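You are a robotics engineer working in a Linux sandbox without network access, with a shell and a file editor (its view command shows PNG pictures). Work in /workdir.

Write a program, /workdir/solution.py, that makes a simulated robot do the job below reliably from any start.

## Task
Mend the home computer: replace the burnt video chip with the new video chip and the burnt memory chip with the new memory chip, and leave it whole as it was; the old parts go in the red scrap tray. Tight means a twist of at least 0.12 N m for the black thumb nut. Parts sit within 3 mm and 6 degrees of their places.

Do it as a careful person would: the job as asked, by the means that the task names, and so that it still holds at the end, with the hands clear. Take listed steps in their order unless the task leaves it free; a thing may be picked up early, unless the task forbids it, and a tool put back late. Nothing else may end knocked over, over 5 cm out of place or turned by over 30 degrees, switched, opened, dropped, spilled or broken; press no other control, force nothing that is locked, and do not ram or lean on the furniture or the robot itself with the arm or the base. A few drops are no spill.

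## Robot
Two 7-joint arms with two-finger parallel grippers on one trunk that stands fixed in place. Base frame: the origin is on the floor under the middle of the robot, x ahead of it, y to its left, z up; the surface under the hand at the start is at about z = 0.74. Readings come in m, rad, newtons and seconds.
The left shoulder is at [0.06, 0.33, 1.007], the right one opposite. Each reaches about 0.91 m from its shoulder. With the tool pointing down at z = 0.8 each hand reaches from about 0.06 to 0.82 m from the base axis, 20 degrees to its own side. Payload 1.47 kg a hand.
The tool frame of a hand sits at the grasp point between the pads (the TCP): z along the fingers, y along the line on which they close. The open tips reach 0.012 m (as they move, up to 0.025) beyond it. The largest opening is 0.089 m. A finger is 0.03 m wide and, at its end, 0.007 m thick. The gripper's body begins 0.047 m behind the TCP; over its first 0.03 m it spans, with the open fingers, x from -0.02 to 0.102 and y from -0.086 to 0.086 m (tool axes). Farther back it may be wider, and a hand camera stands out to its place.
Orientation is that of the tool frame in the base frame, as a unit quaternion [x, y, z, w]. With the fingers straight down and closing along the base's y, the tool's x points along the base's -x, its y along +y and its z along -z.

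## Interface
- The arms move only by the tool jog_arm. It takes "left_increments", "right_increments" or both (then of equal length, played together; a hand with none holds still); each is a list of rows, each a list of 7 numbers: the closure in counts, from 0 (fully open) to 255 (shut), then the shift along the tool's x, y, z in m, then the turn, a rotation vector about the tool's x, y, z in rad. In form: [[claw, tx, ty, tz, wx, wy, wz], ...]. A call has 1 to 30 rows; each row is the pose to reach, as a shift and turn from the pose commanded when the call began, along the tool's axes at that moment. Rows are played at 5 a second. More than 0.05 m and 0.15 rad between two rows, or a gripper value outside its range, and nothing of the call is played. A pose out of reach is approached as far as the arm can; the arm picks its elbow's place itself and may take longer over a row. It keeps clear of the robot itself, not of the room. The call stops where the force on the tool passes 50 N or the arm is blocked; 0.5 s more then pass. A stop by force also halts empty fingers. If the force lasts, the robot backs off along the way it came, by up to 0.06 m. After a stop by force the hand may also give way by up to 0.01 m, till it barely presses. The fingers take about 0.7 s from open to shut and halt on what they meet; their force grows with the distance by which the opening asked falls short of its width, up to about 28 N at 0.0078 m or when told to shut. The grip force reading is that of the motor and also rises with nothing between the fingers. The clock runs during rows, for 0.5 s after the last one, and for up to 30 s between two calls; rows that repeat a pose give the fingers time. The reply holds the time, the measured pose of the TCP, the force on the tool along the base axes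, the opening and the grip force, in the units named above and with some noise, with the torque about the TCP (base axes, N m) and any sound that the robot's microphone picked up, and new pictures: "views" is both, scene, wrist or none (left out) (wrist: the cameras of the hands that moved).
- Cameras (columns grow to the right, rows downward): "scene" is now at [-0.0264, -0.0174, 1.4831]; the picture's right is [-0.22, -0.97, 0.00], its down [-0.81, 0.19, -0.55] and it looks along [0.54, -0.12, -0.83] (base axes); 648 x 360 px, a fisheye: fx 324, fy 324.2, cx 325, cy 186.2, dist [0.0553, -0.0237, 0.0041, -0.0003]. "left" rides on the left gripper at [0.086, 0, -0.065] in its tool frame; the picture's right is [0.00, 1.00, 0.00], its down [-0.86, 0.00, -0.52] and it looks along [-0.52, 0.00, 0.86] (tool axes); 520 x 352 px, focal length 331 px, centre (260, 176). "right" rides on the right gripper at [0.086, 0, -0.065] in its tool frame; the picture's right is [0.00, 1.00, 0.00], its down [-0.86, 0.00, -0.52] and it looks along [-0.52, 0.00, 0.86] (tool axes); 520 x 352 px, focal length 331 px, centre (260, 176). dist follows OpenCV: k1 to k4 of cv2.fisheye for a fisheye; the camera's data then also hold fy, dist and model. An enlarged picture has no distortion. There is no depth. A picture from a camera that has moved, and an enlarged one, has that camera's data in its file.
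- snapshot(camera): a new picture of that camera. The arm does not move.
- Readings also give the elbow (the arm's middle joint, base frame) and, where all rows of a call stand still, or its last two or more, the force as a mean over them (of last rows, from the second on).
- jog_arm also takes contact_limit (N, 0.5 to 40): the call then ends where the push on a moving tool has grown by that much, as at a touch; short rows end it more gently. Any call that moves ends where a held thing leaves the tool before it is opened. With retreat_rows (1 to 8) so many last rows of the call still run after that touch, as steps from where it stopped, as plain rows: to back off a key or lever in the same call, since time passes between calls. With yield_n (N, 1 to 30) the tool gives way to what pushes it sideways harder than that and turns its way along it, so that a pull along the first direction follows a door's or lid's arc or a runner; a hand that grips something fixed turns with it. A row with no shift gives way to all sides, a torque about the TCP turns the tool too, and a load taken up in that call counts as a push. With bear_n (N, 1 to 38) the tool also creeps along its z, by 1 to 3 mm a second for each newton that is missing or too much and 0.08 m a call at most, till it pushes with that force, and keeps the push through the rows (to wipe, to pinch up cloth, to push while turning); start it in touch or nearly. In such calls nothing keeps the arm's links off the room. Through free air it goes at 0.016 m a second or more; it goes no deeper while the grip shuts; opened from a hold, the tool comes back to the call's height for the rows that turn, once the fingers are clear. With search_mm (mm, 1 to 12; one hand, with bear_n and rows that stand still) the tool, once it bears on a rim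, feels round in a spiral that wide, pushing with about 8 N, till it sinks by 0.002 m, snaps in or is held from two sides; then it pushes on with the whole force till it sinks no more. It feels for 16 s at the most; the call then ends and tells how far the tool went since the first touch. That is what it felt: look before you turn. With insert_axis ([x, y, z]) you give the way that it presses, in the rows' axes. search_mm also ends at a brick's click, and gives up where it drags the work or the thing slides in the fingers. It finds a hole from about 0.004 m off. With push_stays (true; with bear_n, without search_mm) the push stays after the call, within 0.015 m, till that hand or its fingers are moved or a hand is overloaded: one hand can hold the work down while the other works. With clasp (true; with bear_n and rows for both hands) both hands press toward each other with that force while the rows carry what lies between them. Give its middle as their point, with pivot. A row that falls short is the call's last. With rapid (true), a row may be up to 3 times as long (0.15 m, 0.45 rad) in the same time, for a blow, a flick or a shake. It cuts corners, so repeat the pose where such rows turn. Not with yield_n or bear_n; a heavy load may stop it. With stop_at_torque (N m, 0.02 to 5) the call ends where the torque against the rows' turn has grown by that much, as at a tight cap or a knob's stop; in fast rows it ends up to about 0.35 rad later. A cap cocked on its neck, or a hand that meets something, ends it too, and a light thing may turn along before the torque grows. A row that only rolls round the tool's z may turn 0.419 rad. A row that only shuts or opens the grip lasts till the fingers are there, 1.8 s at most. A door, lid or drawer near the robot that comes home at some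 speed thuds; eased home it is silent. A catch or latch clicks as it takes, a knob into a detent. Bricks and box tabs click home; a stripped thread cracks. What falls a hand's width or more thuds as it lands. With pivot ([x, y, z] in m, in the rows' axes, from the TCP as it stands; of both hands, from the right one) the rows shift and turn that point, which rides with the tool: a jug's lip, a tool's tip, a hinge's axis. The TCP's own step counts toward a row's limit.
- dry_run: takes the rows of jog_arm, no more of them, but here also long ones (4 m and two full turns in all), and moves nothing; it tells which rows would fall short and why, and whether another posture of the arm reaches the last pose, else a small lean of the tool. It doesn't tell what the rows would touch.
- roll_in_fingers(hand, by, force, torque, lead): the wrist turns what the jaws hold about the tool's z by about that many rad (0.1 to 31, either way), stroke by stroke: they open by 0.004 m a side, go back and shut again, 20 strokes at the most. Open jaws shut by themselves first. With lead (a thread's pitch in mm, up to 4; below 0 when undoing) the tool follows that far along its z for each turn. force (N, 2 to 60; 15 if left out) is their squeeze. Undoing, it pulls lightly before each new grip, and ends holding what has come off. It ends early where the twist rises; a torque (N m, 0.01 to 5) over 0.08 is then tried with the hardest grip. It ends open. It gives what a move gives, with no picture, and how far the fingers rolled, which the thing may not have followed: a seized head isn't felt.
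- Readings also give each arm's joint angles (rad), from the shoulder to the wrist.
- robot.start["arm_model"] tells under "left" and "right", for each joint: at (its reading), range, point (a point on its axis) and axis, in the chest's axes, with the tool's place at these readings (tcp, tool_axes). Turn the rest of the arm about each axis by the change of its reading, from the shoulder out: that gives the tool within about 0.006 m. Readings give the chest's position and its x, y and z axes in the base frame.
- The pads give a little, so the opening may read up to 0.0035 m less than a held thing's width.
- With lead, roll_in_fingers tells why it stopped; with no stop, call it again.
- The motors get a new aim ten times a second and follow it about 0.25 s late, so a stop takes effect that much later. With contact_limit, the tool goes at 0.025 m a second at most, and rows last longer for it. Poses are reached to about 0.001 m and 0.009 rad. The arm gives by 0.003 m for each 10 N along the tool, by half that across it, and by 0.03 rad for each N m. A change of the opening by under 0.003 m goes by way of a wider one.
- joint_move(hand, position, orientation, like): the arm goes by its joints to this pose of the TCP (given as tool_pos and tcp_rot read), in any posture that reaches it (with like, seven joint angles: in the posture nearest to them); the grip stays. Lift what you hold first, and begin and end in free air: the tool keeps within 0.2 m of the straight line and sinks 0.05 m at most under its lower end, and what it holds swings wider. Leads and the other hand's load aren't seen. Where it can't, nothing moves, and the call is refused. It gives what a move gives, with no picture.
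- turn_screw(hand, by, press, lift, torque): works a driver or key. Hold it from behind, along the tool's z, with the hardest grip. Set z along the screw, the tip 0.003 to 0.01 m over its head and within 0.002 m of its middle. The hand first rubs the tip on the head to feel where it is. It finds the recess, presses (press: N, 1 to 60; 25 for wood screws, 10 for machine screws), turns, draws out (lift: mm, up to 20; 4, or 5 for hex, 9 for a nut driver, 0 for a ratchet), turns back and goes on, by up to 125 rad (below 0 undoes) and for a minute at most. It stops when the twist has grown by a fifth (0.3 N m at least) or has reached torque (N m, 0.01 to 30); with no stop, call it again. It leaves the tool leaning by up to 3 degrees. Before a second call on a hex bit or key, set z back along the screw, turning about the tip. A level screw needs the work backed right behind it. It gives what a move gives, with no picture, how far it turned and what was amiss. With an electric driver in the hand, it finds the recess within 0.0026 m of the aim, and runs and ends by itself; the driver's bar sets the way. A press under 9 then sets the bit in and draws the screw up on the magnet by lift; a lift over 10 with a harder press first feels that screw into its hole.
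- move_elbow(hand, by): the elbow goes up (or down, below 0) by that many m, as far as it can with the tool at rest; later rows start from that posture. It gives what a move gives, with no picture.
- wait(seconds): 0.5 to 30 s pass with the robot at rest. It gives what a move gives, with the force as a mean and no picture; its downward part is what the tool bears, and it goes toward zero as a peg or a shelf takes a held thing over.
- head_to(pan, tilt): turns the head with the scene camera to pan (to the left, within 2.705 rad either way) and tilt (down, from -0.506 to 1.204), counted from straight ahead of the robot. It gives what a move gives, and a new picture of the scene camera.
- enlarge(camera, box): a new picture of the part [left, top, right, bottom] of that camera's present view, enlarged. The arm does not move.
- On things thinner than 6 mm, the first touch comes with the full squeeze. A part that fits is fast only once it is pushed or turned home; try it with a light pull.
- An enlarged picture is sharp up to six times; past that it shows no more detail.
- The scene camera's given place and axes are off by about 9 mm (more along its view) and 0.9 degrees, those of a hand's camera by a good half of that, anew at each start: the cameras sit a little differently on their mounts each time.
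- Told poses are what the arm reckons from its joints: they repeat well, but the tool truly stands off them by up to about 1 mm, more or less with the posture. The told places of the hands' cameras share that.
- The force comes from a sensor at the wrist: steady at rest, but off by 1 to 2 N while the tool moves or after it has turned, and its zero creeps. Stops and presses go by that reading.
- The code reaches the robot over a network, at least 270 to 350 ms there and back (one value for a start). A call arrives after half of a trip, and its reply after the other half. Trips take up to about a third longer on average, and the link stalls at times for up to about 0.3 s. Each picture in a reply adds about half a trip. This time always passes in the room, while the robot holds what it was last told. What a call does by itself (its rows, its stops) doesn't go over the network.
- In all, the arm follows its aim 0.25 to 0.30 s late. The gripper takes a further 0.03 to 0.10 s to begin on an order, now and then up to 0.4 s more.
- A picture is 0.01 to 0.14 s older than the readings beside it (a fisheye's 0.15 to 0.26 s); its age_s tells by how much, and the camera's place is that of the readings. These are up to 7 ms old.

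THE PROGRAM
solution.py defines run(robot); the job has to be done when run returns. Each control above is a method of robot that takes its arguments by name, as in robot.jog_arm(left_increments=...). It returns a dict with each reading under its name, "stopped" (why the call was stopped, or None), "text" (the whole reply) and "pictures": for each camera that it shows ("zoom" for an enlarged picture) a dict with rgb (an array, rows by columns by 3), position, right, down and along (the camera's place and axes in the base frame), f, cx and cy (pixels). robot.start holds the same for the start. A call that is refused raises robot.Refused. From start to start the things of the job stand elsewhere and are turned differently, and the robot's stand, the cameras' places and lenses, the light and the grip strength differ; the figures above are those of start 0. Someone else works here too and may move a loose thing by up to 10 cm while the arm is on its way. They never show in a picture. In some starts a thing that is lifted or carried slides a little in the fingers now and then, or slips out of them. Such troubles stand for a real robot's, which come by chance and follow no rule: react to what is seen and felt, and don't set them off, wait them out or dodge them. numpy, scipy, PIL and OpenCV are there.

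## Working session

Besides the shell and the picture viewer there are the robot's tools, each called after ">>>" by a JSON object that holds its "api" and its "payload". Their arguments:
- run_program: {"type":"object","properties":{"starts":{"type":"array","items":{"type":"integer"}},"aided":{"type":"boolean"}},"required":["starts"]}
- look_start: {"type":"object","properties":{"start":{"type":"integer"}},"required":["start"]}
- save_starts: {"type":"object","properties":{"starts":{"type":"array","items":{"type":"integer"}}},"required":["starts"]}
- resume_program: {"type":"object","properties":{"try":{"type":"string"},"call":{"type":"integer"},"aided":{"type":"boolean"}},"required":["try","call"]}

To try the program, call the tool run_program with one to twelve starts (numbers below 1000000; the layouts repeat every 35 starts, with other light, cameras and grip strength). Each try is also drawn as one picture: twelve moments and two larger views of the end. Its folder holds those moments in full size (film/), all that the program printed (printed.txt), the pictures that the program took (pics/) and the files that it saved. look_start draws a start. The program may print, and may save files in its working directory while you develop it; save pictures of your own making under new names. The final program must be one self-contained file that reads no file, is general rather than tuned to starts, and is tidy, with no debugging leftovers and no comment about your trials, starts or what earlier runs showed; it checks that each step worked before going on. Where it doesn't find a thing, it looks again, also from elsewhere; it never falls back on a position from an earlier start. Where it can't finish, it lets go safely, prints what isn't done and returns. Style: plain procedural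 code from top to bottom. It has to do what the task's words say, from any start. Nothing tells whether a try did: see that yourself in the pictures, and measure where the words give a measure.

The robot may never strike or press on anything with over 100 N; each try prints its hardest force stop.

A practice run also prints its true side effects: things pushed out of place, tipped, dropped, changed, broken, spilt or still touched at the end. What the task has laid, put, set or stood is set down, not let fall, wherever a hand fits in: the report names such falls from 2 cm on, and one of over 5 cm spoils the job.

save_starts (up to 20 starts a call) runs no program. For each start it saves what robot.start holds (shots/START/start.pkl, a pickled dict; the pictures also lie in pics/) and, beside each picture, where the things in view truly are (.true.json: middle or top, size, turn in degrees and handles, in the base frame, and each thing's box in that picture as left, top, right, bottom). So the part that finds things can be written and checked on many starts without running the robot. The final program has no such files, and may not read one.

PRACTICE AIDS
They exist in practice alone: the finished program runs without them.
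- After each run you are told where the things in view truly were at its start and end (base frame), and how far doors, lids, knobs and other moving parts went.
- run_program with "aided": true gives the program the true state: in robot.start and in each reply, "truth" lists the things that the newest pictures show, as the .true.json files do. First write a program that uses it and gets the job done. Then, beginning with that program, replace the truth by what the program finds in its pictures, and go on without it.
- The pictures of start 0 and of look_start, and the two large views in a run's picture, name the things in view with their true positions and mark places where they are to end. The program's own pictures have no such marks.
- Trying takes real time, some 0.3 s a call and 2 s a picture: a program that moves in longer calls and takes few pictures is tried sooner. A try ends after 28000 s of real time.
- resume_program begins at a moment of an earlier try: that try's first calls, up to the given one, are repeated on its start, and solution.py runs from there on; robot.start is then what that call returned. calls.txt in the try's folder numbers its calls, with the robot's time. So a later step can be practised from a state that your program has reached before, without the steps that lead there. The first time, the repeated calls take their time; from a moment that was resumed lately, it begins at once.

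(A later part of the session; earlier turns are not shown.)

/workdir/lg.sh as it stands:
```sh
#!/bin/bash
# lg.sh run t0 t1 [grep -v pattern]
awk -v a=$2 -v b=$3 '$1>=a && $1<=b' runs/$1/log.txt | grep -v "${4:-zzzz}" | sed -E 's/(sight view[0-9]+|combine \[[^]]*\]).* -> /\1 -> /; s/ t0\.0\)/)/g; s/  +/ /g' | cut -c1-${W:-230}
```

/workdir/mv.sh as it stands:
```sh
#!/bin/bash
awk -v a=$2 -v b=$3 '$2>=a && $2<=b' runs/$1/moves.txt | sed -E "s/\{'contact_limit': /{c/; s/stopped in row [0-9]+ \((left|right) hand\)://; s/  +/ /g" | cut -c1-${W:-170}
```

```bash
cd /workdir && cat src/d_finding.py
```

```text
# ---------------------------------------------------------------- finding things

ALL_ROUND = np.arange(-180, 180, 15) * DEG
SIDES_TO_LOOK_FROM = itertools.cycle(np.array([0, 60, 15, 75, 30]) * DEG)
SURVEYS = []  # the head's view of the bench at the start, and once the shield is off


def hidden_by(view, names):
    """The pixels that those of the named things take up whose place is sure."""
    return paint([project(view, placed(THINGS[name]["pose"], corners_of(THINGS[name]["shapes"])))
                  for name in names if THINGS[name]["sure"]], view["clear"].shape) > 0


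def look(robot, hand, name=None, pose=None, margin=0.0):
    """A picture from a hand at rest; with a name, enlarged round that thing at pose.

    The nuts are all alike, so in the picture of one the others are left out.
    """
    check = note(robot.wait(seconds=0.5))
    if HELD:
        check_hold(robot, check, tool_of(hand))
    if name is None:
        return view_from(robot.snapshot(camera=hand)["pictures"][hand], hand)
    whole = FIRST_VIEW[hand]
    pose = whole["tool"] @ between(tool_of(hand), pose)
    pixels = project(whole, placed(pose, THINGS[name]["bounds"]))
    size = np.array(whole["clear"].shape[::-1])
    share = min(((np.ptp(pixels, axis=0) + 2 * margin * pixels_per_metre(whole, pose)) / size).max(), 1)
    corner = np.clip((pixels.min(axis=0) + pixels.max(axis=0) - share * size) / 2, 0, (1 - share) * size)
    window = [int(value) for value in (*corner, *(corner + share * size))]
    view = view_from(robot.enlarge(camera=hand, box=window)["pictures"]["zoom"], hand)
    if name in STUDS:
        view["clear"] &= ~hidden_by(view, [other for other in STUDS if other != name])
    return view


def survey(robot):
    """With the arms out of the way, the head's view of the bench, then of its two halves."""
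    for hand in SIDE:
        rest(robot, hand)
    note(robot.head_to(pan=0.0, tilt=0.9))
    note(robot.wait(seconds=0.5))
    return [view_from(robot.enlarge(camera="scene", box=window)["pictures"]["zoom"], "scene")
            for window in ([165, 26, 485, 346], [150, 90, 350, 290], [300, 90, 500, 290])]


def stances(name, pose):
    """The pose, then the other ways in which the thing may lie at that place."""
    shapes = THINGS[name]["shapes"]
    corners, poses = corners_of(shapes), [pose]
    for tilt in THINGS[name]["tilts"]:
        other = frame(middle_of(shapes, pose), np.array(tilt) * DEG) @ frame(-middle_of(shapes, frame()))
        if abs(other[2, :3] - pose[2, :3]).max() > 0.1:
            sag = placed(pose, corners)[:, 2].min() - placed(other, corners)[:, 2].min()
            poses.append(moved(other, UP * sag))
    return poses


def seen_at(view, pixel, z):
    """The point at height z that the view shows at this pixel."""
    eye = eye_of(view)
    ray = eye[:3, :3] @ np.append((pixel - view["centre"]) / view["f"], 1)
    return eye[:3, 3] + ray * (z - eye[2, 3]) / ray[2]


def aimed_at(view):
    """The place on the bench that the view is centred on."""
    return frame(seen_at(view, np.array(view["clear"].shape[::-1]) / 2, BENCH_Z))


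def explained(view, name, pose):
    """Whether what the view shows at pose is known to be a different part."""
    others = [middle_of(thing["shapes"], thing["pose"]) for other, thing in THINGS.items()
              if other not in (name, "shield") and "seat" in thing and thing["sure"]]
    others += [placed(THINGS["computer"]["pose"], np.array([x, y, 18]) * MM) for x, y, _, _ in OTHER_CHIPS]
    gaps = project(view, np.array(others)) - project(view, middle_of(THINGS[name]["shapes"], pose))
    return np.linalg.norm(gaps, axis=1).min() < 0.011 * pixels_per_metre(view, pose)


def worth_a_look(poses):
    """Those of the poses that lie in the open round the computer, and not where an earlier one does."""
    kept = []
    for pose in poses:
        if (apart(pose, THINGS["computer"]["pose"]) < WORK_RADIUS and pose[0, 3] > BENCH["front"]
                and clearance(BENCH["heights"], frame(pose[:3, 3]), [UP * 0.01]) > 0
                and all(apart(pose, other) > 0.025 for other in kept)):
            kept.append(pose)
    return kept


def candidates(views, name, tumbled):
    """Poses at which the views show something like the thing, best first."""
    shapes, found = THINGS[name]["shapes"], []
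    for view in views:
        middle = aimed_at(view)
        reach = min(0.6 * view["clear"].shape[1] / pixels_per_metre(view, middle), 0.42)
        spots = [entry for stance in (stances(name, middle) if tumbled else [middle])
                 for entry in spot(view, shapes, stance, reach, np.pi, 6)]
        if tumbled and name.endswith("chip"):
            spots += [(0.5 + score, pose)
                      for score, pose in spot_pins(view, shapes, middle[:3, 3] + UP * 0.012, 0.7 * reach)]
        found += [(score, pose) for score, pose in spots if score > 0.4 and not explained(view, name, pose)]
    return worth_a_look(pose for _, pose in sorted(found, key=first, reverse=True))


def changes(view, name):
    """Places at which the head sees something new that is no other part, nearest the thing first."""
    before = SURVEYS[0 if THINGS["shield"]["seated"] else -1]
    changed = np.linalg.norm(tones(view["rgb"]) - tones(before["rgb"]), axis=2) > 0.15
    known = hidden_by(view, [other for other in THINGS if "seat" in THINGS[other] and other not in (name, "shield")])
    changed = np.uint8(changed) & ~cv2.dilate(np.uint8(known), np.ones((7, 7)))
    _, _, stats, centres = cv2.connectedComponentsWithStats(cv2.erode(changed, np.ones((2, 2))))
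    poses = []
    for centre in centres[1:][stats[1:, cv2.CC_STAT_AREA] > 12]:
        ray = (seen_at(view, centre, BENCH_Z + height) for height in np.arange(57, 0, -4) * MM)
        place = next(place for place in ray if place[2] < ground_at(place, name) + 8 * MM)
        poses.append(frame(place - UP * 5 * MM))
    last = THINGS["computer" if THINGS[name]["pose"] is None else name]["pose"]
    return worth_a_look(sorted(poses, key=lambda pose: apart(pose, last)))


def map_bench(view):
    """Map the wide even patches round the computer: there is nothing lying on those.

    Well beside or behind the computer, any wide patch that isn't one of them is taken to stand high.
    """
    offsets = BENCH["places"] - THINGS["computer"]["pose"][:3, 3]
    ground, valid = from_above(view, frame(MAP_MIDDLE), MAP_REACH, MAP_CELL)
    ground = cv2.GaussianBlur(ground, (0, 0), 1.0)
    step = np.sqrt((np.array(np.gradient(ground, axis=(0, 1))) ** 2).sum(axis=(0, 3)))
    even = cv2.erode(np.uint8((step < 0.025) & valid), np.ones((5, 5)))
    _, patches, stats, _ = cv2.connectedComponentsWithStats(even, connectivity=4)
    near = set(patches[np.linalg.norm(offsets, axis=2) < CLUTTER_ASIDE]) - {0}
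    wide = [patch for patch in near if stats[patch, cv2.CC_STAT_AREA] * MAP_CELL ** 2 > 0.03]
    BENCH["bare"] = np.uint8(np.isin(patches, wide))
    BENCH["front"] = BENCH["places"][BENCH["bare"] > 0, 0].min(initial=TRUNK_CLEARANCE)
    clutter = cv2.morphologyEx(valid & ~BENCH["bare"], cv2.MORPH_OPEN, np.ones((17, 17)))
    BENCH["heights"] = np.float32(BENCH_Z + clutter * np.maximum(
        CLUTTER_HEIGHT * (abs(offsets[..., 1]) > CLUTTER_ASIDE), SHEET_SLOPE * (offsets[..., 0] - SHEET_BEHIND)))


def hover(robot, hand, name, pose, yaw, back=0.0):
    """Bring the hand's camera over a thing, as near as the things round it allow."""
    place = pose[:3, 3] + UP * (THINGS[name]["top"] + 0.055)
    place[0] = np.clip(place[0], TRUNK_CLEARANCE, FARTHEST_LOOKOUT) - back
    goal = in_reach(hand, pointing(place, yaw))
    opening = None if HELD else FULL_OPENING
    room = clearance(height_map(12 * MM), goal, hand_points(opening or 0.0))
    travel(robot, hand, moved(goal, UP * max(0.02 - room, 0)), opening)


def best_stance(views, name, pose):
    """The pose, or a way of lying round the same middle that fits the views better."""
    shapes = THINGS[name]["shapes"]
    score = np.mean([quality(view, shapes, pose) for view in views])
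    middle = frame(middle_of(shapes, pose), UP * yaw_of(pose))
    for tilt, turn in itertools.product(THINGS[name]["tilts"], ALL_ROUND[::2]):
        if score < BEYOND_DOUBT:
            trial = middle @ frame(turn=UP * turn) @ frame(turn=np.array(tilt) * DEG)
            trial = refine(views, shapes, trial @ frame(-middle_of(shapes, frame())), FREE)
            rival = np.mean([quality(view, shapes, trial) for view in views])
            score, pose = max((score, pose), (rival, trial), key=first)
    return score, pose


def seams(view, pose):
    """How plainly the heat sink's flank shows the two dark seams near its foot."""
    side = np.sign(between(pose, eye_of(view))[1, 3])
    plane = pose @ frame(np.array([0, 11 * side, 5.2]) * MM, (np.pi / 2, 0, 0))
    flank, _ = from_above(view, plane, 10 * MM, 0.2 * MM)
    dips = cv2.morphologyEx(flank[..., 0].mean(axis=1), cv2.MORPH_BLACKHAT, np.ones(7))
    return min(dips[40:49].max(), dips[52:61].max())


def pierced(view, pose):
    """How plainly the shield's far right corner shows a hole or a stud; below 0 if it is blank."""
    corner, valid = from_above(view, pose @ frame(np.array([*STUDS["far right nut"], 31]) * MM), 5 * MM, 0.5 * MM)
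    return min(20 * corner[..., 0].std() - 1, 2) * valid.all()


def right_way_round(views, name, pose):
    """The true one among the poses in which the shield or the heat sink looks much the same.

    The shield has no hole in one corner, and a tumbled heat sink shows its seams. Where nothing
    tells the ends apart, the thing is taken to have turned the shorter way.
    """
    shapes = THINGS[name]["shapes"]
    middle = middle_of(shapes, frame())

    def turned(turn):
        return refine(views, shapes, pose @ frame(middle, turn) @ frame(-middle), FREE)

    def evidence(trial):
        holes = sum(pierced(view, trial) for view in views if name == "shield")
        return holes + 0.1 * trial[:3, 0] @ THINGS[name]["pose"][:3, 0]

    if name == "heat sink" and tilt_of(pose) > 50 * DEG:
        pose = max([pose] + [turned((quarters * np.pi / 2, 0, 0)) for quarters in (1, 2, 3)],
                   key=lambda trial: max(sum(seams(view, trial) for view in views), 0.02))
    return max(pose, turned(UP * np.pi), key=evidence)


def examine(robot, name, guess, sure=False):
    """Measure a thing near guess with a hand's camera; None if it isn't there.

    One view will do for a thing that is still where it surely was; else two are combined.
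    """
    hand, shapes, enough = hand_for(guess), THINGS[name]["shapes"], THINGS[name]["enough"]
    views, poses, turn = [], [], 0.0 if sure else next(SIDES_TO_LOOK_FROM)
    for back in (0.0, 0.03):
        hover(robot, hand, name, guess, usual_yaw(hand) + SIDE[hand] * turn, back)
        view = look(robot, hand, name, guess, 0.03)
        if views:
            pose = sight(view, shapes, [guess], 0.02, 15 * DEG)
        else:
            pose = sight(view, shapes, stances(name, guess), 0.03, np.pi)
        score = quality(view, shapes, pose)
        if sure and not views:
            still = refine([view], shapes, guess, FLAT)
            if quality(view, shapes, still) > max(enough, score - 0.05):
                return still
        if score < enough - 0.2:
            return None
        views.append(view)
        poses.append(pose)
        guess, turn = pose, turn + 60 * DEG
    score, pose = best_stance(views, name, combine(views, shapes, poses, guess, FREE))
    alike = [sum(likeness(view, kind, pose) for view in views) for kind in (shapes, *THINGS[name]["rivals"])]
    if score < enough or np.argmax(alike) > 0 or (name.endswith("chip") and tilt_of(pose) > 65 * DEG):
        return None
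    if name in ("shield", "heat sink"):
        pose = right_way_round(views, name, pose)
    pose = levelled(pose, 6 * DEG if THINGS[name]["tilts"] else np.pi)
    gap = clearance(height_map(0, name), pose, corners_of(shapes))
    if abs(gap) < 3 * MM and tilt_of(pose) < DEG and not THINGS[name].get("seated"):
        pose = refine(views, shapes, moved(pose, -UP * gap), FLAT)
    return pose


def examine_pins(robot, name, guess):
    """Measure an overturned chip near guess from three sides; None if it isn't there."""
    hand, shapes = hand_for(guess), THINGS[name]["shapes"]

    def seen_from(turn):
        hover(robot, hand, name, guess, usual_yaw(hand) + SIDE[hand] * turn * DEG)
        return look(robot, hand, name, guess, 0.04)

    view = seen_from(0)
    spots = sorted(spot_pins(view, shapes, middle_of(shapes, guess), 0.03), key=first, reverse=True)
    spots = [pose for _, pose in spots if shows_pins(view, shapes, pose) and not explained(view, name, pose)]
    if not spots:
        return None
    views = [view, seen_from(65), seen_from(130)]
    score, pose = max((combine_pins(views, shapes, pose) for pose in spots[:3]), key=first)
    if score < 0.25 or sum(shows_pins(view, shapes, pose) for view in views) < 2:
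        return None
    flat = overturned(shapes, middle_of(shapes, pose), yaw_of(pose))[3]
    gap = clearance(height_map(0, name), flat, lattice(THINGS[name]["bounds"] * [1, 0.5, 1], 4 * MM))
    return moved(flat, -UP * gap) if abs(gap) < 2.5 * MM and angle_between(flat, pose) < 16 * DEG else pose


def places_to_look(robot, name):
    """Places at which to look for a thing: where it was, then from ever wider searches."""
    last, computer = THINGS[name]["pose"], THINGS["computer"]["pose"]
    stations = [] if last is None else [last]
    yield from stations
    if not HELD:
        views = survey(robot)
        yield from changes(views[0], name)[:10] + candidates(views[1:], name, False)[:2]
        stations += [computer @ frame((x, y, 0)) for x, y in (
            (0, 0.12), (0, -0.05), (-0.17, 0.14), (-0.17, -0.12), (0.15, 0.12), (0.15, -0.1))]
    for station in stations:
        hand, height = hand_for(station), 0.08 if HELD else 0.15
        goal = pointing(at_height(station, BENCH_Z + height)[:3, 3], usual_yaw(hand))
        travel(robot, hand, goal, None if HELD else FULL_OPENING)
        yield from candidates([look(robot, hand)], name, True)[:2]


def locate(robot, name):
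    """Measure where a thing is now, searching for it if it isn't where it was."""
    thing = THINGS[name]
    for count, guess in enumerate(places_to_look(robot, name)):
        pose = examine(robot, name, guess, thing["sure"] and not count)
        if pose is None and name.endswith("chip"):
            pose = examine_pins(robot, name, guess)
        if pose is not None:
            thing.update(pose=pose, sure=True)
            return pose
    thing["sure"] = False
    raise Setback(f"the {name} is nowhere to be seen")


def feel_height(robot, hand, computer):
    """Touch the shield's top to learn at what height this hand truly is."""
    above = placed(computer, np.array([-48 * SIDE[hand], 0, SHIELD_TOP + 30]) * MM)
    travel(robot, hand, pointing(above + UP * tip_reach(0), usual_yaw(hand)), 0.0)
    for _ in range(3):
        touched = feel_down(robot, hand, 0.04, 4)
        tips = placed(tool_of(hand), np.vstack(finger_blocks(0)))[:, 2].min()
        error = BENCH_Z + SHIELD_TOP * MM - tips
        if touched and abs(error) < 8 * MM:
            BIAS[hand][2] += error
            AIM[hand] = moved(AIM[hand], UP * error)
            return
    raise Setback(f"the {hand} hand did not feel the shield")


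def calibrate(robot, hand):
    """Find how the hand's camera sits on its mount from views of the shut computer.

    Gives the computer's pose as this hand reckons it.
    """
    shapes, computer = shut_computer_shapes(), THINGS["computer"]["pose"]
    views, poses = [], []
    for x, y, height, turn in ((0, 0, 130, 0), (-35, -35, 100, -30), (30, 35, 100, 0), (-20, 30, 120, 75),
                               (-20, -10, 110, 150), (-30, 10, 140, 120), (0, -20, 140, 40), (-10, 20, 150, -15)):
        place = computer[:3, 3] + np.array([x, y * SIDE[hand], height]) * MM
        travel(robot, hand, pointing(place, usual_yaw(hand) + SIDE[hand] * turn * DEG), FULL_OPENING)
        view = look(robot, hand)
        by_slots = sight(view, shifted(shield_shapes(), 0, 0, 12), [computer], 0.05, 15 * DEG)
        pose = sight(view, shapes, [by_slots, computer], 0.05, 15 * DEG)
        if support(view, shapes, pose) < 0.75:
            continue
        if not views:
            computer = THINGS["computer"]["pose"] = at_height(levelled(pose), BENCH_Z)
            before = BIAS[hand].copy()
            feel_height(robot, hand, computer)
            view["told"] = moved(view["told"], BIAS[hand] - before)
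        views.append(view)
        poses.append(pose)
        if len(views) >= 5:
            agreed = combine(views, shapes, poses, computer, FLAT, hand)
            if sum(support(view, shapes, agreed) > 0.7 for view in views) >= 5:
                return agreed
            LENS[hand] = np.zeros(7)
    raise Setback(f"the {hand} hand does not see the computer well")


def place_computer(pose):
    """Enter the computer at this pose, with its parts in their seats."""
    THINGS["computer"].update(pose=pose, sure=True)
    for name, thing in THINGS.items():
        if "seat" in thing and not name.startswith("new"):
            thing.update(pose=seat_of(name), sure=True, seated=True)


def get_bearings(robot):
    """Find the computer, bring all cameras into agreement on it, and spot the loose things."""
    views, shapes = survey(robot), shut_computer_shapes()
    score, seen = spot(views[0], shapes, aimed_at(views[0]), 0.4, np.pi, 1)[0]
    if score < 0.3:
        raise Setback("the computer is nowhere to be seen")
    place_computer(seen)
    main = hand_for(seen)
    other = next(hand for hand in SIDE if hand != main)
    reckoned = calibrate(robot, other)
    place_computer(reckoned)
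    place_computer(calibrate(robot, main))
    computer = THINGS["computer"]["pose"]
    BIAS[other] += (computer - reckoned)[:3, 3]
    AIM[other] = moved(AIM[other], (computer - reckoned)[:3, 3])
    BIAS["scene"] += (computer - seen)[:3, 3]
    for view in views:
        view["told"] = moved(view["told"], (computer - seen)[:3, 3])
    map_bench(views[0])
    SURVEYS.append(views[0])
    for name, thing in THINGS.items():
        if thing["pose"] is None:
            thing["pose"] = next(iter(candidates(views[1:], name, False)), None)
```

```bash
cd /workdir && grep -n "Setback\|Not done\|DROP\|slip" runs/037_start183/printed.txt | head -20; grep -n "Setback\|Not done\|DROP" runs/037_start99/printed.txt | head; grep -n ">>>" runs/037_start183/log.txt | tail -40 | cut -c1-160
```

```text
1:412 Setback: the shield slipped out of the fingers
2:488 Setback: the heat sink slipped out of the fingers
3:644 Setback: the new video chip slipped out of the fingers
4:844 Setback: the new memory chip slipped out of the fingers
5:969 Setback: the clock board slipped out of the fingers
6:1217 Setback: there is no free place for the clock board
7:1398 Not done: fit the clock board
1:434 Setback: the heat sink slipped out of the fingers
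2:496 Setback: the burnt video chip slipped out of the fingers
3:524 Setback: no grip reaches the burnt video chip
4:778 Setback: the fingers met something on their way to the burnt video chip
5:1002 Setback: the new video chip slipped out of the fingers
6:1260 Setback: the new memory chip slipped out of the fingers
7:1366 Setback: the clock board slipped out of the fingers
8:1422 Setback: no grip reaches the clock board
9:1572 Not done: fit the clock board
33: 100.3  >>> take_off far left nut call 44 real 221
39: 212.2  >>> take_off far right nut call 75 real 367
45: 304.8  >>> take_off near nut call 107 real 479
51: 393.5  >>> take_off shield call 139 real 590
57: 412.2  >>> take_off shield call 152 real 606
67: 462.1  >>> take_off heat sink call 178 real 663
73: 487.6  >>> take_off heat sink call 191 real 682
82: 522.0  >>> scrap burnt video chip call 210 real 717
97: 581.6  >>> fit new video chip call 247 real 775
112: 643.5  >>> fit new video chip call 285 real 833
123: 691.2  >>> fit heat sink call 317 real 883
132: 733.2  >>> take_off clock board call 342 real 932
137: 754.1  >>> scrap burnt memory chip call 355 real 955
148: 806.2  >>> fit new memory chip call 386 real 1014
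159: 844.5  >>> fit new memory chip call 407 real 1049
179: 930.8  >>> fit clock board call 465 real 1137
187: 969.4  >>> fit clock board call 483 real 1181
199:1042.8  >>> fit clock board call 508 real 1296
223:1186.9  >>> fit clock board call 558 real 1543
233:1221.7  >>> fit clock board call 574 real 1581
243:1270.2  >>> fit clock board call 595 real 1630
253:1306.5  >>> fit clock board call 614 real 1665
263:1341.8  >>> fit clock board call 633 real 1701
```

```bash
cd /workdir && cat src/a_models.py | sed -n 1,281p
```

```text
"""Mend the home computer: swap its burnt video and memory chips and close it again.

Poses are 4 x 4 matrices. A part's frame lies in the middle of its foot, with x along
its long side and z up. The computer's frame lies on the bench, under the middle of
its shield. Shapes are written in mm; everything else is in m, rad and N.
"""
import itertools

import cv2
import numpy as np
from scipy.spatial.transform import Rotation

MM = 0.001
DEG = np.pi / 180
UP = np.array([0.0, 0.0, 1.0])


# ---------------------------------------------------------------- geometry

def first(entry):
    return entry[0]


def frame(place=(0, 0, 0), turn=(0, 0, 0)):
    """A pose from a position and a rotation vector."""
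    pose = np.eye(4)
    pose[:3, :3] = cv2.Rodrigues(np.array(turn, float))[0]
    pose[:3, 3] = place
    return pose


def turn_of(pose):
    return Rotation.from_matrix(pose[:3, :3]).as_rotvec()


def between(pose, other):
    """The other pose, seen from pose."""
    return np.linalg.inv(pose) @ other


def placed(pose, points):
    return np.asarray(points) @ pose[:3, :3].T + pose[:3, 3]


def moved(pose, shift=(0, 0, 0), turn=(0, 0, 0)):
    """The pose shifted along, and turned in place about, the base axes."""
    result = frame(turn=turn) @ pose
    result[:3, 3] = pose[:3, 3] + shift
    return result


def at_height(pose, z):
    return moved(pose, UP * (z - pose[2, 3]))


def yaw_of(pose):
    return np.arctan2(pose[1, 0], pose[0, 0])


def tilt_of(pose):
    return np.arccos(np.clip(pose[2, 2], -1, 1))


def levelled(pose, limit=6 * DEG):
    """The pose set upright if it nearly is so."""
    return frame(pose[:3, 3], UP * yaw_of(pose)) if tilt_of(pose) < limit else pose


def apart(pose, other):
    """The level distance between two poses."""
    return np.linalg.norm(pose[:2, 3] - other[:2, 3])


def wrapped(angle):
    return (angle + np.pi) % (2 * np.pi) - np.pi


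def pointing(place, yaw, lean=(0, 0, 0)):
    """A tool pose with the fingers down and the camera toward yaw, then leaned over."""
    return frame(place, lean) @ frame(turn=UP * yaw) @ frame(turn=(np.pi, 0, 0))


def yaw_and_lean(pose):
    """The yaw and the lean from which pointing() makes this tool pose."""
    axis = np.array([pose[1, 2], -pose[0, 2], 0])
    lean = axis * np.arccos(np.clip(-pose[2, 2], -1, 1)) / (np.linalg.norm(axis) + 1e-12)
    return yaw_of(frame(turn=-lean) @ pose), lean


def leaned(place, yaw, roll, lean):
    """A tool pose rolled toward one finger, then leaned about the line on which they close."""
    return pointing(place, yaw) @ frame(turn=(roll, 0, 0)) @ frame(turn=(0, lean, 0))


def swung(pose, pivot, angle):
    """The pose turned about the upright line through pivot."""
    return frame(pivot, UP * angle) @ frame(-pivot) @ pose


def angle_between(pose, other):
    return np.arccos(np.clip(((pose[:3, :3] * other[:3, :3]).sum() - 1) / 2, -1, 1))


def close_to(pose, other, distance, angle):
    return np.linalg.norm((pose - other)[:3, 3]) < distance and angle_between(pose, other) < angle


def box(x0, x1, y0, y1, z0, z1):
    return np.array(list(itertools.product((x0, x1), (y0, y1), {z0, z1}))) * MM


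def disc(x, y, radius, z0, z1):
    angles = np.arange(24) * np.pi / 12
    return np.array([(x + radius * np.cos(a), y + radius * np.sin(a), z)
                     for a in angles for z in {z0, z1}]) * MM


def lattice(corners, spacing):
    """Points that fill the box round the corners."""
    sides = [np.linspace(low, high, int(np.ceil((high - low) / spacing)) + 1)
             for low, high in zip(corners.min(axis=0), corners.max(axis=0))]
    return np.stack(np.meshgrid(*sides), axis=-1).reshape(-1, 3)


# ---------------------------------------------------------------- the things of the job
# A shape is (corners of a convex solid, colour, tint). The tint is the mix of red, green
# and blue in which its outline stands out; without one the outline is not measured.
# Shapes are listed from the bottom up.

BACKGROUND, BLACK, WHITE, TIN = (110, 110, 110), (42, 42, 43), (205, 205, 200), (160, 160, 158)
YELLOW, SKY, LIME, PINK = (150, 128, 36), (72, 122, 162), (85, 150, 90), (190, 115, 140)
GREEN, BLUE, RED, BROWN = (30, 85, 50), (52, 82, 135), (122, 36, 32), (78, 54, 36)
LIGHT, DARK, ANY_TINT = (0.3, 0.5, 0.2), (-0.3, -0.5, -0.2), (0.0, 0.0, 0.0)
REDDER, BLUER, UNBLUE = (1.0, -1.0, 0.0), (0.0, -1.0, 1.0), (0.0, 0.0, -1.0)
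STUDS = {"far left nut": (-62, 48), "far right nut": (62, 48), "near nut": (62, -48)}
VIDEO_SOCKET, MEMORY_SOCKET = (-4, 36), (-6, -35)
OTHER_CHIPS = ((114, -38, 36, PINK), (114, -2, 36, LIME), (-4, 1, 51, WHITE))  # x, y, length, label
SHIELD_TOP, TRAY_FLOOR = 43, 4
PROPPED = [(0, 0, 0), (0, 24, 0), (0, -24, 0), (29, 0, 0), (-29, 0, 0)]
THINGS = {}


def shifted(shapes, x, y, z):
    return [(points + np.array([x, y, z]) * MM, colour, tint) for points, colour, tint in shapes]


def corners_of(shapes):
    return np.vstack([points for points, _, _ in shapes])


def span_of(shapes):
    return np.linalg.norm(np.ptp(corners_of(shapes), axis=0))


def middle_of(shapes, pose):
    return placed(pose, (corners_of(shapes).min(axis=0) + corners_of(shapes).max(axis=0)) / 2)


def chip_shapes(length, colour, burnt=False):
    half = length / 2
    shapes = [(box(0.5 - half, half - 0.5, -8, 8, 0, 5), None, None),
              (box(-half, half, -7, 7, 4, 9), BLACK, None),
              (box(-0.29 * length, 0.395 * length, -5.1, 5.1, 9, 9), colour, LIGHT),
              (disc(3.6 - half, 0, 2.95, 9, 9), WHITE, LIGHT)]
    if burnt:
        for size, shade in ((7, BROWN), (5, (48, 41, 36))):
            blotch = disc(0, 0, size, 9, 9) * [length / 28, 1, 1]
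            shapes.append((blotch + [0.08 * length * MM, 0, 0], shade, None))
    return shapes


def shield_shapes():
    shapes = [(box(-74, 74, -60, 60, 0, 31), None, None)]
    shapes += [(box(-52, 50, y - 16, y + 16, 31, 31), TIN, None) for y in (-28, 28)]
    for x, y in itertools.product(range(-44, 41, 7), (-28, 28)):
        shapes.append((box(x, x + 2.5, y - 10, y + 10, 31, 31), (80, 80, 78), DARK))
    shapes += [(disc(x, y, 2.8, 31, 31), (80, 80, 78), DARK) for x, y in STUDS.values()]
    return shapes + [(box(-20, 20, -2, 2, 31, 49), None, None)]


def nut_shapes():
    side, face, bore = (28, 28, 29), (40, 39, 42), (6, 6, 6)
    return [(disc(0, 0, 2.75, 0, 0), bore, DARK), (disc(0, 0, 6.4, 0, 0), face, ANY_TINT),
            (disc(0, 0, 6.4, 0, 5), side, ANY_TINT), (disc(0, 0, 10, 5, 5), face, ANY_TINT),
            (disc(0, 0, 10, 5, 16), side, ANY_TINT), (disc(0, 0, 10, 16, 16), face, ANY_TINT),
            (disc(0, 0, 2.75, 16, 16), bore, DARK)]


def sink_shapes():
    metal, gaps = (125, 48, 38), (58, 20, 16)
    fins = [(box(-19, 19, y - 0.95, y + 0.95, 18, 18), metal, (1.0, -0.5, 0.0)) for y in range(-10, 11, 5)]
    return [(box(-19, 19, -11, 11, 0, 18), metal, REDDER), (box(-19, 19, -11, 11, 18, 18), gaps, None)] + fins


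def clock_shapes():
    bracket = [box(41.5, 44, -14, 14, 0, 4.8), box(35, 44, -14, -11.5, 0, 4.8), box(35, 44, 11.5, 14, 0, 4.8)]
    walls = [wall * [end, 1, 1] for wall in bracket for end in (-1, 1)]
    return [(wall * [1, 1, 0], WHITE, LIGHT) for wall in walls] + [(wall, TIN, None) for wall in walls] + [
        (box(-44.8, 44.8, -14.8, 14.8, 4.8, 6.6), BLUE, BLUER),
        (box(-37.4, -30.6, -9.9, 9.9, 6.6, 9.4), BLACK, UNBLUE),
        (box(-26.4, -19.6, -9.9, 9.9, 6.6, 9.4), BLACK, UNBLUE),
        (disc(30, 0, 6, 9.6, 9.6), (170, 170, 175), (1.0, 0.0, 0.0)),
        (box(-9.7, 13.7, -11.7, 11.7, 6.6, 14.5), BLACK, UNBLUE)]


def tray_shapes():
    rim = np.vstack([disc(x, y, 8, 22, 22) for x in (-53.8, 53.8) for y in (-36.3, 36.3)])
    return [(np.vstack([rim, rim * [1, 1, 0]]), RED, REDDER),
            (box(-57, 57, -39, 39, TRAY_FLOOR, TRAY_FLOOR), RED, None)]


def computer_shapes():
    shapes = [(box(-98, 168, -14, 14, 0, 3), None, None),
              (box(-88, 158, -82, 82, 0, 18), (160, 170, 155), None),
              (box(-78, 148, -76, 76, 12, 12), GREEN, None),
              (box(112, 144, 26, 68, 12, 30), TIN, None)]
    for (x, y), half in ((VIDEO_SOCKET, 27.5), (MEMORY_SOCKET, 20)):
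        shapes.append((box(x - half, x + half, y - 9.7, y + 9.7, 12, 14.8), BLACK, None))
    shapes += [(box(x - 2.5, x + 2.5, -46, -24, 12, 26), BLACK, None) for x in (-44, 32)]
    for x, y, length, colour in OTHER_CHIPS:
        shapes += shifted(chip_shapes(length, colour), x, y, 13)
    return shapes + [(disc(x, y, 4, 12, 55), (80, 85, 30), None) for x, y in STUDS.values()]


def shut_computer_shapes():
    nuts = [shape for x, y in STUDS.values() for shape in shifted(nut_shapes(), x, y, SHIELD_TOP)]
    return computer_shapes() + shifted(shield_shapes(), 0, 0, 12) + nuts


def add_thing(name, shapes):
    """Enter a thing; its pose is None till it is seen, and is sure once it is measured.

    tilts are the ways in which it may lie, rivals the things that it may be mistaken
    for, and enough is the quality of a fit at which it counts as recognised.
    """
    points = corners_of(shapes) / MM
    (x0, y0, _), (x1, y1, top) = points.min(axis=0), points.max(axis=0)
    THINGS[name] = {"shapes": shapes, "bounds": box(x0, x1, y0, y1, 0, top), "top": top * MM,
                    "radius": np.linalg.norm(points[:, :2], axis=1).max() * MM,
                    "tilts": (), "rivals": (), "enough": 0.63, "pose": None, "sure": False}


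def add_part(name, shapes, hold, tips, seat, entry):
    """Enter a part of the computer.

    hold is the box that the fingers take to fit it, with their tips that many mm above
    the foot. seat is its place in the computer; entry is how far above that it starts to go in.
    """
    add_thing(name, shapes)
    THINGS[name].update(hold=box(*hold), tips=tips * MM, seat=frame(np.array(seat) * MM),
                        entry=entry * MM, seated=False)


def list_things():
    THINGS.clear()
    add_thing("computer", computer_shapes())
    add_thing("scrap tray", tray_shapes())
    add_thing("chip pad", [(box(-35.5, 35.5, -37.5, 37.5, 0, 8), PINK, REDDER)])
    for name, stud in STUDS.items():
        add_part(name, nut_shapes(), (-10, 10, -10, 10, 0, 16), 3, (*stud, SHIELD_TOP), 11.6)
        THINGS[name].update(tilts=[(angle, 0, 0) for angle in (0, 180, 90, 56)], enough=0.55)
    add_part("shield", shield_shapes(), (-20, 20, -2, 2, 31, 49), 34.5, (0, 0, 12), 13)
    add_part("heat sink", sink_shapes(), (-19, 19, -11, 11, 0, 18), 7, (*VIDEO_SOCKET, 18), 4.8)
    add_part("clock board", clock_shapes(), (-10, 14, -12, 12, 6.6, 15), 8, (*MEMORY_SOCKET, 21), 4.8)
    THINGS["shield"]["tilts"] = [(0, 0, 0), (15, 0, 0), (-15, 0, 0), (0, 15, 0), (0, -15, 0)]
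    THINGS["heat sink"]["tilts"] = PROPPED + [(180, 0, 0), (90, 0, 0), (-90, 0, 0), (0, 90, 0)]
    THINGS["clock board"]["tilts"] = PROPPED + [(180, 0, 0), (110, 0, 0), (-110, 0, 0)]
    for kind, length, colour, socket in (("video", 51, YELLOW, VIDEO_SOCKET),
                                         ("memory", 36, SKY, MEMORY_SOCKET)):
        for state in ("burnt", "new"):
            add_part(f"{state} {kind} chip", chip_shapes(length, colour, state == "burnt"),
                     (-length / 2, length / 2, -8, 8, 0, 9), 3.6, (*socket, 13), 4.5)
            rivals = [chip_shapes(length, other) for other in (WHITE, LIME, PINK)]
            rivals.append(chip_shapes(length, colour, state != "burnt"))
            THINGS[f"{state} {kind} chip"].update(tilts=PROPPED, rivals=rivals)


def seat_of(name):
    return THINGS["computer"]["pose"] @ THINGS[name]["seat"]
```

```bash
cd /workdir && W=200 ./lg.sh 037_start183 965 1300 "sight\|combine"; ./mv.sh 037_start183 1180 1270 | cut -c1-200 | tail -50; cat runs/037_start183/printed.txt
```

```text
 969.4 PRINT Setback: the clock board slipped out of the fingers
 969.4 >>> fit clock board call 483 real 1181
 974.5 examine clock board (432.3 145.7 740.0 y-90.1) False -> None T[[501 129 764] y-101.0 t162 z[0.747, 0.782]] cpu3.9
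 988.8 changes view52 clock board -> [(512.0 124.2 752.0 y0.0) (690.5 103.4 740.0 y0.0) (784.4 213.1 740.0 y0.0)] 
 988.8 candidates [view53 view54] clock board False -> [(554.8 467.5 740.0 y127.5) (581.8 416.5 740.0 y-147.5) (627.8 514.5 740.0 y127.5) (593.8 379.5 740.0 y-172.5)] cpu4.7
1009.3 examine clock board (512.0 124.2 752.0 y0.0) False -> (502.8 127.2 771.4 y79.3 t-17.7) T[[501 129 764] y-101.0 t162 z[0.747, 0.782]] cpu10.7
1009.3 plan_proper_grip clock board -> None 
1009.3 plan_any_grip clock board [..] -> [left (504.3 151.4 788.0 y81.3 t-30.0) 0.0296 0.0459] cpu13.4
1042.8 PRINT Setback: the clock board slipped out of the fingers
1042.8 >>> fit clock board call 508 real 1296
1058.9 examine clock board (502.8 126.7 752.0 y79.4) False -> (510.7 126.9 767.8 y-93.8 t109.6) T[[504 128 766] y-94.0 t110 z[0.749, 0.782]] cpu14.0
1058.9 plan_proper_grip clock board -> None 
1058.9 plan_any_grip clock board [(26.2 -6.5 -11.8 y9.9 t41.4)] -> [left (502.6 127.7 787.0 y-103.8 t-3.6) 0.0145 0.0336] cpu20.9
1101.3 take clock board [(26.2 -6.5 -11.8 y9.9 t41.4)] -> None (-1.2 -6.8 19.5 y-9.9 t73.9) op 0.0099 cpu34.9
1101.3 plan_free_place -> (675.2 408.8 790.2 y-20.3 t-64.0) 
1113.7 set_down (675.2 408.8 790.2 y-20.3 t-64.0) -> None 
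1121.1 examine clock board (684.2 395.4 777.5 y-12.1 t63.1) False -> None T[[681 365 747] y-31.0 t180 z[0.74, 0.755]] cpu6.1
1133.6 changes view60 clock board -> [(679.6 362.4 740.0 y0.0) (784.3 213.0 740.0 y0.0) (690.7 103.4 740.0 y0.0) (524.3 120.0 760.0 y0.0)] cpu2.2
1133.6 candidates [view61 view62] clock board False -> [(695.8 338.5 740.0 y-90.0) (638.8 365.5 740.0 y-82.5) (556.8 465.5 740.0 y127.5) (690.8 396.5 740.0 y-57.5)] cpu5.4
1155.9 examine clock board (679.6 362.4 740.0 y0.0) False -> (682.1 364.3 754.6 y-30.6 t-0.2) T[[681 365 747] y-31.0 t180 z[0.74, 0.755]] cpu4.5
1155.9 plan_proper_grip clock board -> None 
1155.9 plan_any_grip clock board [..] -> [left (658.3 378.4 766.4 y-30.2 t-60.0) 0.0296 0.0396] cpu9.2
1177.9 take clock board [..] -> None (3.8 0.6 30.3 y-0.2 t59.9) op 0.0299 cpu27.5
1177.9 plan_free_place -> (649.5 433.0 802.9 y90.4 t-51.6) 
1179.7 INDUCED clock board 4 20
1186.9 PRINT Setback: the clock board slipped out of the fingers
1186.9 >>> fit clock board call 558 real 1543
1200.0 examine clock board (680.3 372.2 740.0 y-30.6) False -> (662.6 377.3 754.4 y-26.6 t-0.4) T[[662 378 747] y-27.0 t180 z[0.74, 0.755]] cpu3.3
1200.0 plan_proper_grip clock board -> None 
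1200.0 plan_any_grip clock board [..] -> [left (637.9 389.7 766.4 y-26.4 t-60.0) 0.0296 0.0396] cpu5.7
1217.2 take clock board [..] -> None (3.5 0.3 29.8 y0.1 t59.7) op 0.0299 cpu9.1
1217.2 PRINT Setback: there is no free place for the clock board
1217.2 PRINT Setback: there is no free place for the clock board
1221.7 >>> fit clock board call 574 real 1581
1242.3 examine clock board (662.7 377.7 754.2 y-26.6 t-0.4) False -> (663.5 377.6 755.1 y-26.9 t-0.5) T[[663 378 747] y-27.0 t180 z[0.74, 0.755]] cpu6.0
1242.3 plan_proper_grip clock board -> None 
1242.3 plan_any_grip clock board [..] -> [left (638.9 390.2 766.5 y-26.4 t-60.0) 0.0296 0.0397] cpu5.6
1265.8 take clock board [..] -> None (4.5 -0.4 30.0 y0.3 t59.2) op 0.0299 cpu11.6
1265.8 PRINT Setback: there is no free place for the clock board
1265.8 PRINT Setback: there is no free place for the clock board
1270.2 >>> fit clock board call 595 real 1630
1280.4 examine clock board (664.0 377.7 755.5 y-26.9 t-0.8) False -> (663.1 377.4 754.5 y-26.8 t-0.2) T[[663 378 747] y-27.0 t180 z[0.74, 0.755]] 
1280.4 plan_proper_grip clock board -> None 
1280.4 plan_any_grip clock board [..] -> [left (638.4 389.9 766.4 y-27.0 t-60.0) 0.0296 0.0396] cpu6.1
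555 1182.0 l 7 155 (655.6 395.9 863.5 y19.2 t-51.2) F [-0.4, -0.3, -0.2] Mz 0.05 op 0.0348 0.2 j 0.1 0.5 -0.5 2.0 1.5 1.0 -1.2 
556 1183.5 l 1 255 (655.5 395.8 863.3 y19.1 t-51.2) F [-0.5, -0.2, -0.1] Mz 0.06 op 0.0 22.3 j 0.1 0.5 -0.5 2.0 1.5 1.0 -1.2 
558 1186.9 l 1 241 (655.5 395.8 863.3 y19.1 t-51.2) F [-0.6, -0.3, -0.2] Mz 0.09 op 0.0041 0.0 j 0.1 0.5 -0.5 2.0 1.5 1.0 -1.2 
559 1190.0 l 11 0 (679.7 373.0 842.6 y-29.9 t-0.1) F [-0.6, 0.2, -0.5] Mz 0.01 op 0.0884 0.1 j 0.4 0.8 -0.7 1.5 0.5 1.1 -0.9 
560 1191.2 l 1 0 (679.4 372.1 809.1 y-29.9 t-0.1) F [-0.1, -0.1, -0.3] Mz 0.0 op 0.0884 0.0 j 0.4 0.8 -0.7 1.5 0.6 1.0 -0.9 
563 1198.7 l 8 0 (632.6 376.7 824.5 y30.1 t-0.1) F [-0.2, -1.0, 0.1] Mz 0.01 op 0.0884 0.1 j 0.7 0.7 -0.9 1.7 0.7 1.0 0.0 
566 1207.7 l 1 0 (632.5 376.8 829.0 y30.0 t0.0) F [-0.6, -0.3, -0.4] Mz 0.0 op 0.0884 0.0 j 0.7 0.7 -0.9 1.7 0.7 1.0 0.0 
567 1211.7 l 15 141 (637.9 390.1 829.3 y-26.6 t-59.9) F [0.2, -1.0, 0.1] Mz 0.11 op 0.0397 0.1 j 0.2 0.4 -0.5 2.2 2.1 0.9 -2.5 
568 1212.7 l 1 141 (638.1 390.2 786.6 y-26.6 t-60.1) F [0.4, -0.5, -0.8] Mz 0.05 op 0.0397 0.1 j 0.2 0.6 -0.5 2.2 2.2 0.9 -2.5 
569 1214.3 l 1 141 {c5} (638.1 389.9 766.3 y-26.7 t-60.0) F [-0.6, 0.5, 0.8] Mz 0.01 op 0.0397 0.2 j 0.2 0.6 -0.5 2.2 2.2 1.0 -2.6 
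570 1215.6 l 1 255 (638.1 390.0 766.4 y-26.7 t-60.0) F [-0.4, -0.1, 0.5] Mz 0.03 op 0.0299 28.2 j 0.2 0.6 -0.5 2.2 2.2 1.0 -2.6 
571 1217.2 l 1 255 {c20} (638.0 389.8 782.3 y-26.7 t-60.0) F [0.5, -0.1, -0.6] Mz -0.04 op 0.0299 27.9 j 0.2 0.6 -0.5 2.2 2.2 0.9 -2.5 
572 1219.2 l 5 255 {c4} (638.2 390.3 766.1 y-26.7 t-60.0) F [0.2, 0.5, 1.1] Mz -0.05 op 0.0299 28.1 j 0.2 0.6 -0.5 2.2 2.2 1.0 -2.6 TOUCH
573 1220.5 l 1 135 (638.1 390.3 766.0 y-26.7 t-60.0) F [0.3, 0.0, 0.1] Mz -0.01 op 0.042 0.1 j 0.2 0.6 -0.5 2.2 2.2 1.0 -2.6 
574 1221.7 l 1 135 (637.5 389.9 795.8 y-26.7 t-60.0) F [0.0, -0.1, 0.3] Mz 0.02 op 0.042 0.1 j 0.2 0.5 -0.5 2.2 2.2 0.9 -2.5 
575 1223.0 l 2 135 (637.2 389.9 841.9 y-26.5 t-60.0) F [0.2, -0.4, 0.2] Mz 0.03 op 0.042 0.1 j 0.2 0.4 -0.5 2.2 2.1 0.8 -2.4 
576 1227.9 l 20 0 (649.3 384.1 842.5 y107.0 t-33.3) F [0.2, 0.0, -0.3] Mz -0.01 op 0.0887 0.1 j 0.3 0.4 -0.5 2.1 1.3 0.5 0.8 
577 1232.8 l 20 0 (659.3 378.8 841.8 y-26.7 t-8.5) F [-0.2, 0.2, 0.4] Mz -0.01 op 0.0887 0.1 j 0.3 0.5 -0.4 1.8 0.4 0.8 -0.8 
578 1235.1 l 7 0 (662.2 378.4 841.6 y-75.2 t-0.2) F [0.0, -0.3, 0.0] Mz 0.0 op 0.0887 0.0 j 0.1 0.6 -0.3 1.6 0.2 1.0 -1.5 
579 1236.2 l 1 0 (662.7 377.9 824.3 y-75.0 t-0.3) F [-0.1, -0.4, -0.2] Mz 0.0 op 0.0887 0.0 j 0.2 0.6 -0.3 1.6 0.2 0.9 -1.5 
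582 1240.9 l 8 0 (633.1 377.6 824.4 y-15.2 t-0.2) F [-0.3, 0.2, 0.4] Mz -0.01 op 0.0887 0.1 j 0.3 0.6 -0.5 1.8 0.3 0.9 -0.6 
585 1256.9 l 9 141 (639.4 389.8 825.0 y-26.2 t-60.1) F [0.3, -0.6, 0.1] Mz 0.05 op 0.0397 0.1 j -0.3 0.4 0.0 2.2 2.0 0.7 -2.6 
586 1258.1 l 1 141 (639.3 390.6 787.0 y-26.1 t-60.1) F [-0.2, 0.0, -0.1] Mz 0.01 op 0.0397 0.1 j -0.3 0.5 0.0 2.1 2.1 0.7 -2.7 
587 1259.8 l 1 141 {c5} (638.6 389.8 766.4 y-26.1 t-60.0) F [0.2, -0.1, 0.0] Mz -0.01 op 0.0397 0.1 j -0.3 0.6 -0.0 2.1 2.1 0.8 -2.7 
588 1260.8 l 1 141 (638.5 391.0 766.5 y-26.2 t-60.0) F [0.0, 0.3, -0.3] Mz -0.03 op 0.0397 0.0 j -0.3 0.6 -0.0 2.1 2.1 0.8 -2.7 
589 1261.9 l 1 141 (639.8 390.0 766.4 y-26.7 t-60.0) F [-0.3, 0.2, -0.1] Mz 0.01 op 0.0397 0.0 j -0.3 0.6 -0.0 2.1 2.1 0.8 -2.7 
590 1263.0 l 1 141 (638.2 389.9 766.4 y-26.8 t-59.7) F [-0.6, 0.4, -0.2] Mz 0.0 op 0.0397 0.0 j -0.3 0.6 -0.0 2.1 2.1 0.8 -2.7 
591 1264.2 l 1 255 (638.4 389.8 766.5 y-26.9 t-59.8) F [-0.2, 0.2, -0.2] Mz 0.01 op 0.0299 28.1 j -0.3 0.6 -0.0 2.1 2.1 0.8 -2.7 
592 1265.8 l 1 255 {c20} (638.8 389.9 782.7 y-26.9 t-59.8) F [0.4, -0.5, -0.1] Mz 0.03 op 0.0299 28.0 j -0.3 0.5 -0.0 2.1 2.1 0.7 -2.7 
593 1267.8 l 5 255 {c4} (638.6 390.0 766.6 y-27.1 t-60.0) F [-0.4, 0.3, 1.2] Mz 0.0 op 0.0299 27.9 j -0.3 0.6 -0.0 2.1 2.1 0.8 -2.7 TOUCH
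594 1269.1 l 1 135 (638.5 389.9 766.5 y-27.2 t-60.0) F [0.0, -0.2, -0.1] Mz 0.02 op 0.042 0.1 j -0.3 0.6 -0.0 2.1 2.1 0.8 -2.7 
412 Setback: the shield slipped out of the fingers
488 Setback: the heat sink slipped out of the fingers
644 Setback: the new video chip slipped out of the fingers
844 Setback: the new memory chip slipped out of the fingers
969 Setback: the clock board slipped out of the fingers
1217 Setback: there is no free place for the clock board
1398 Not done: fit the clock board
```

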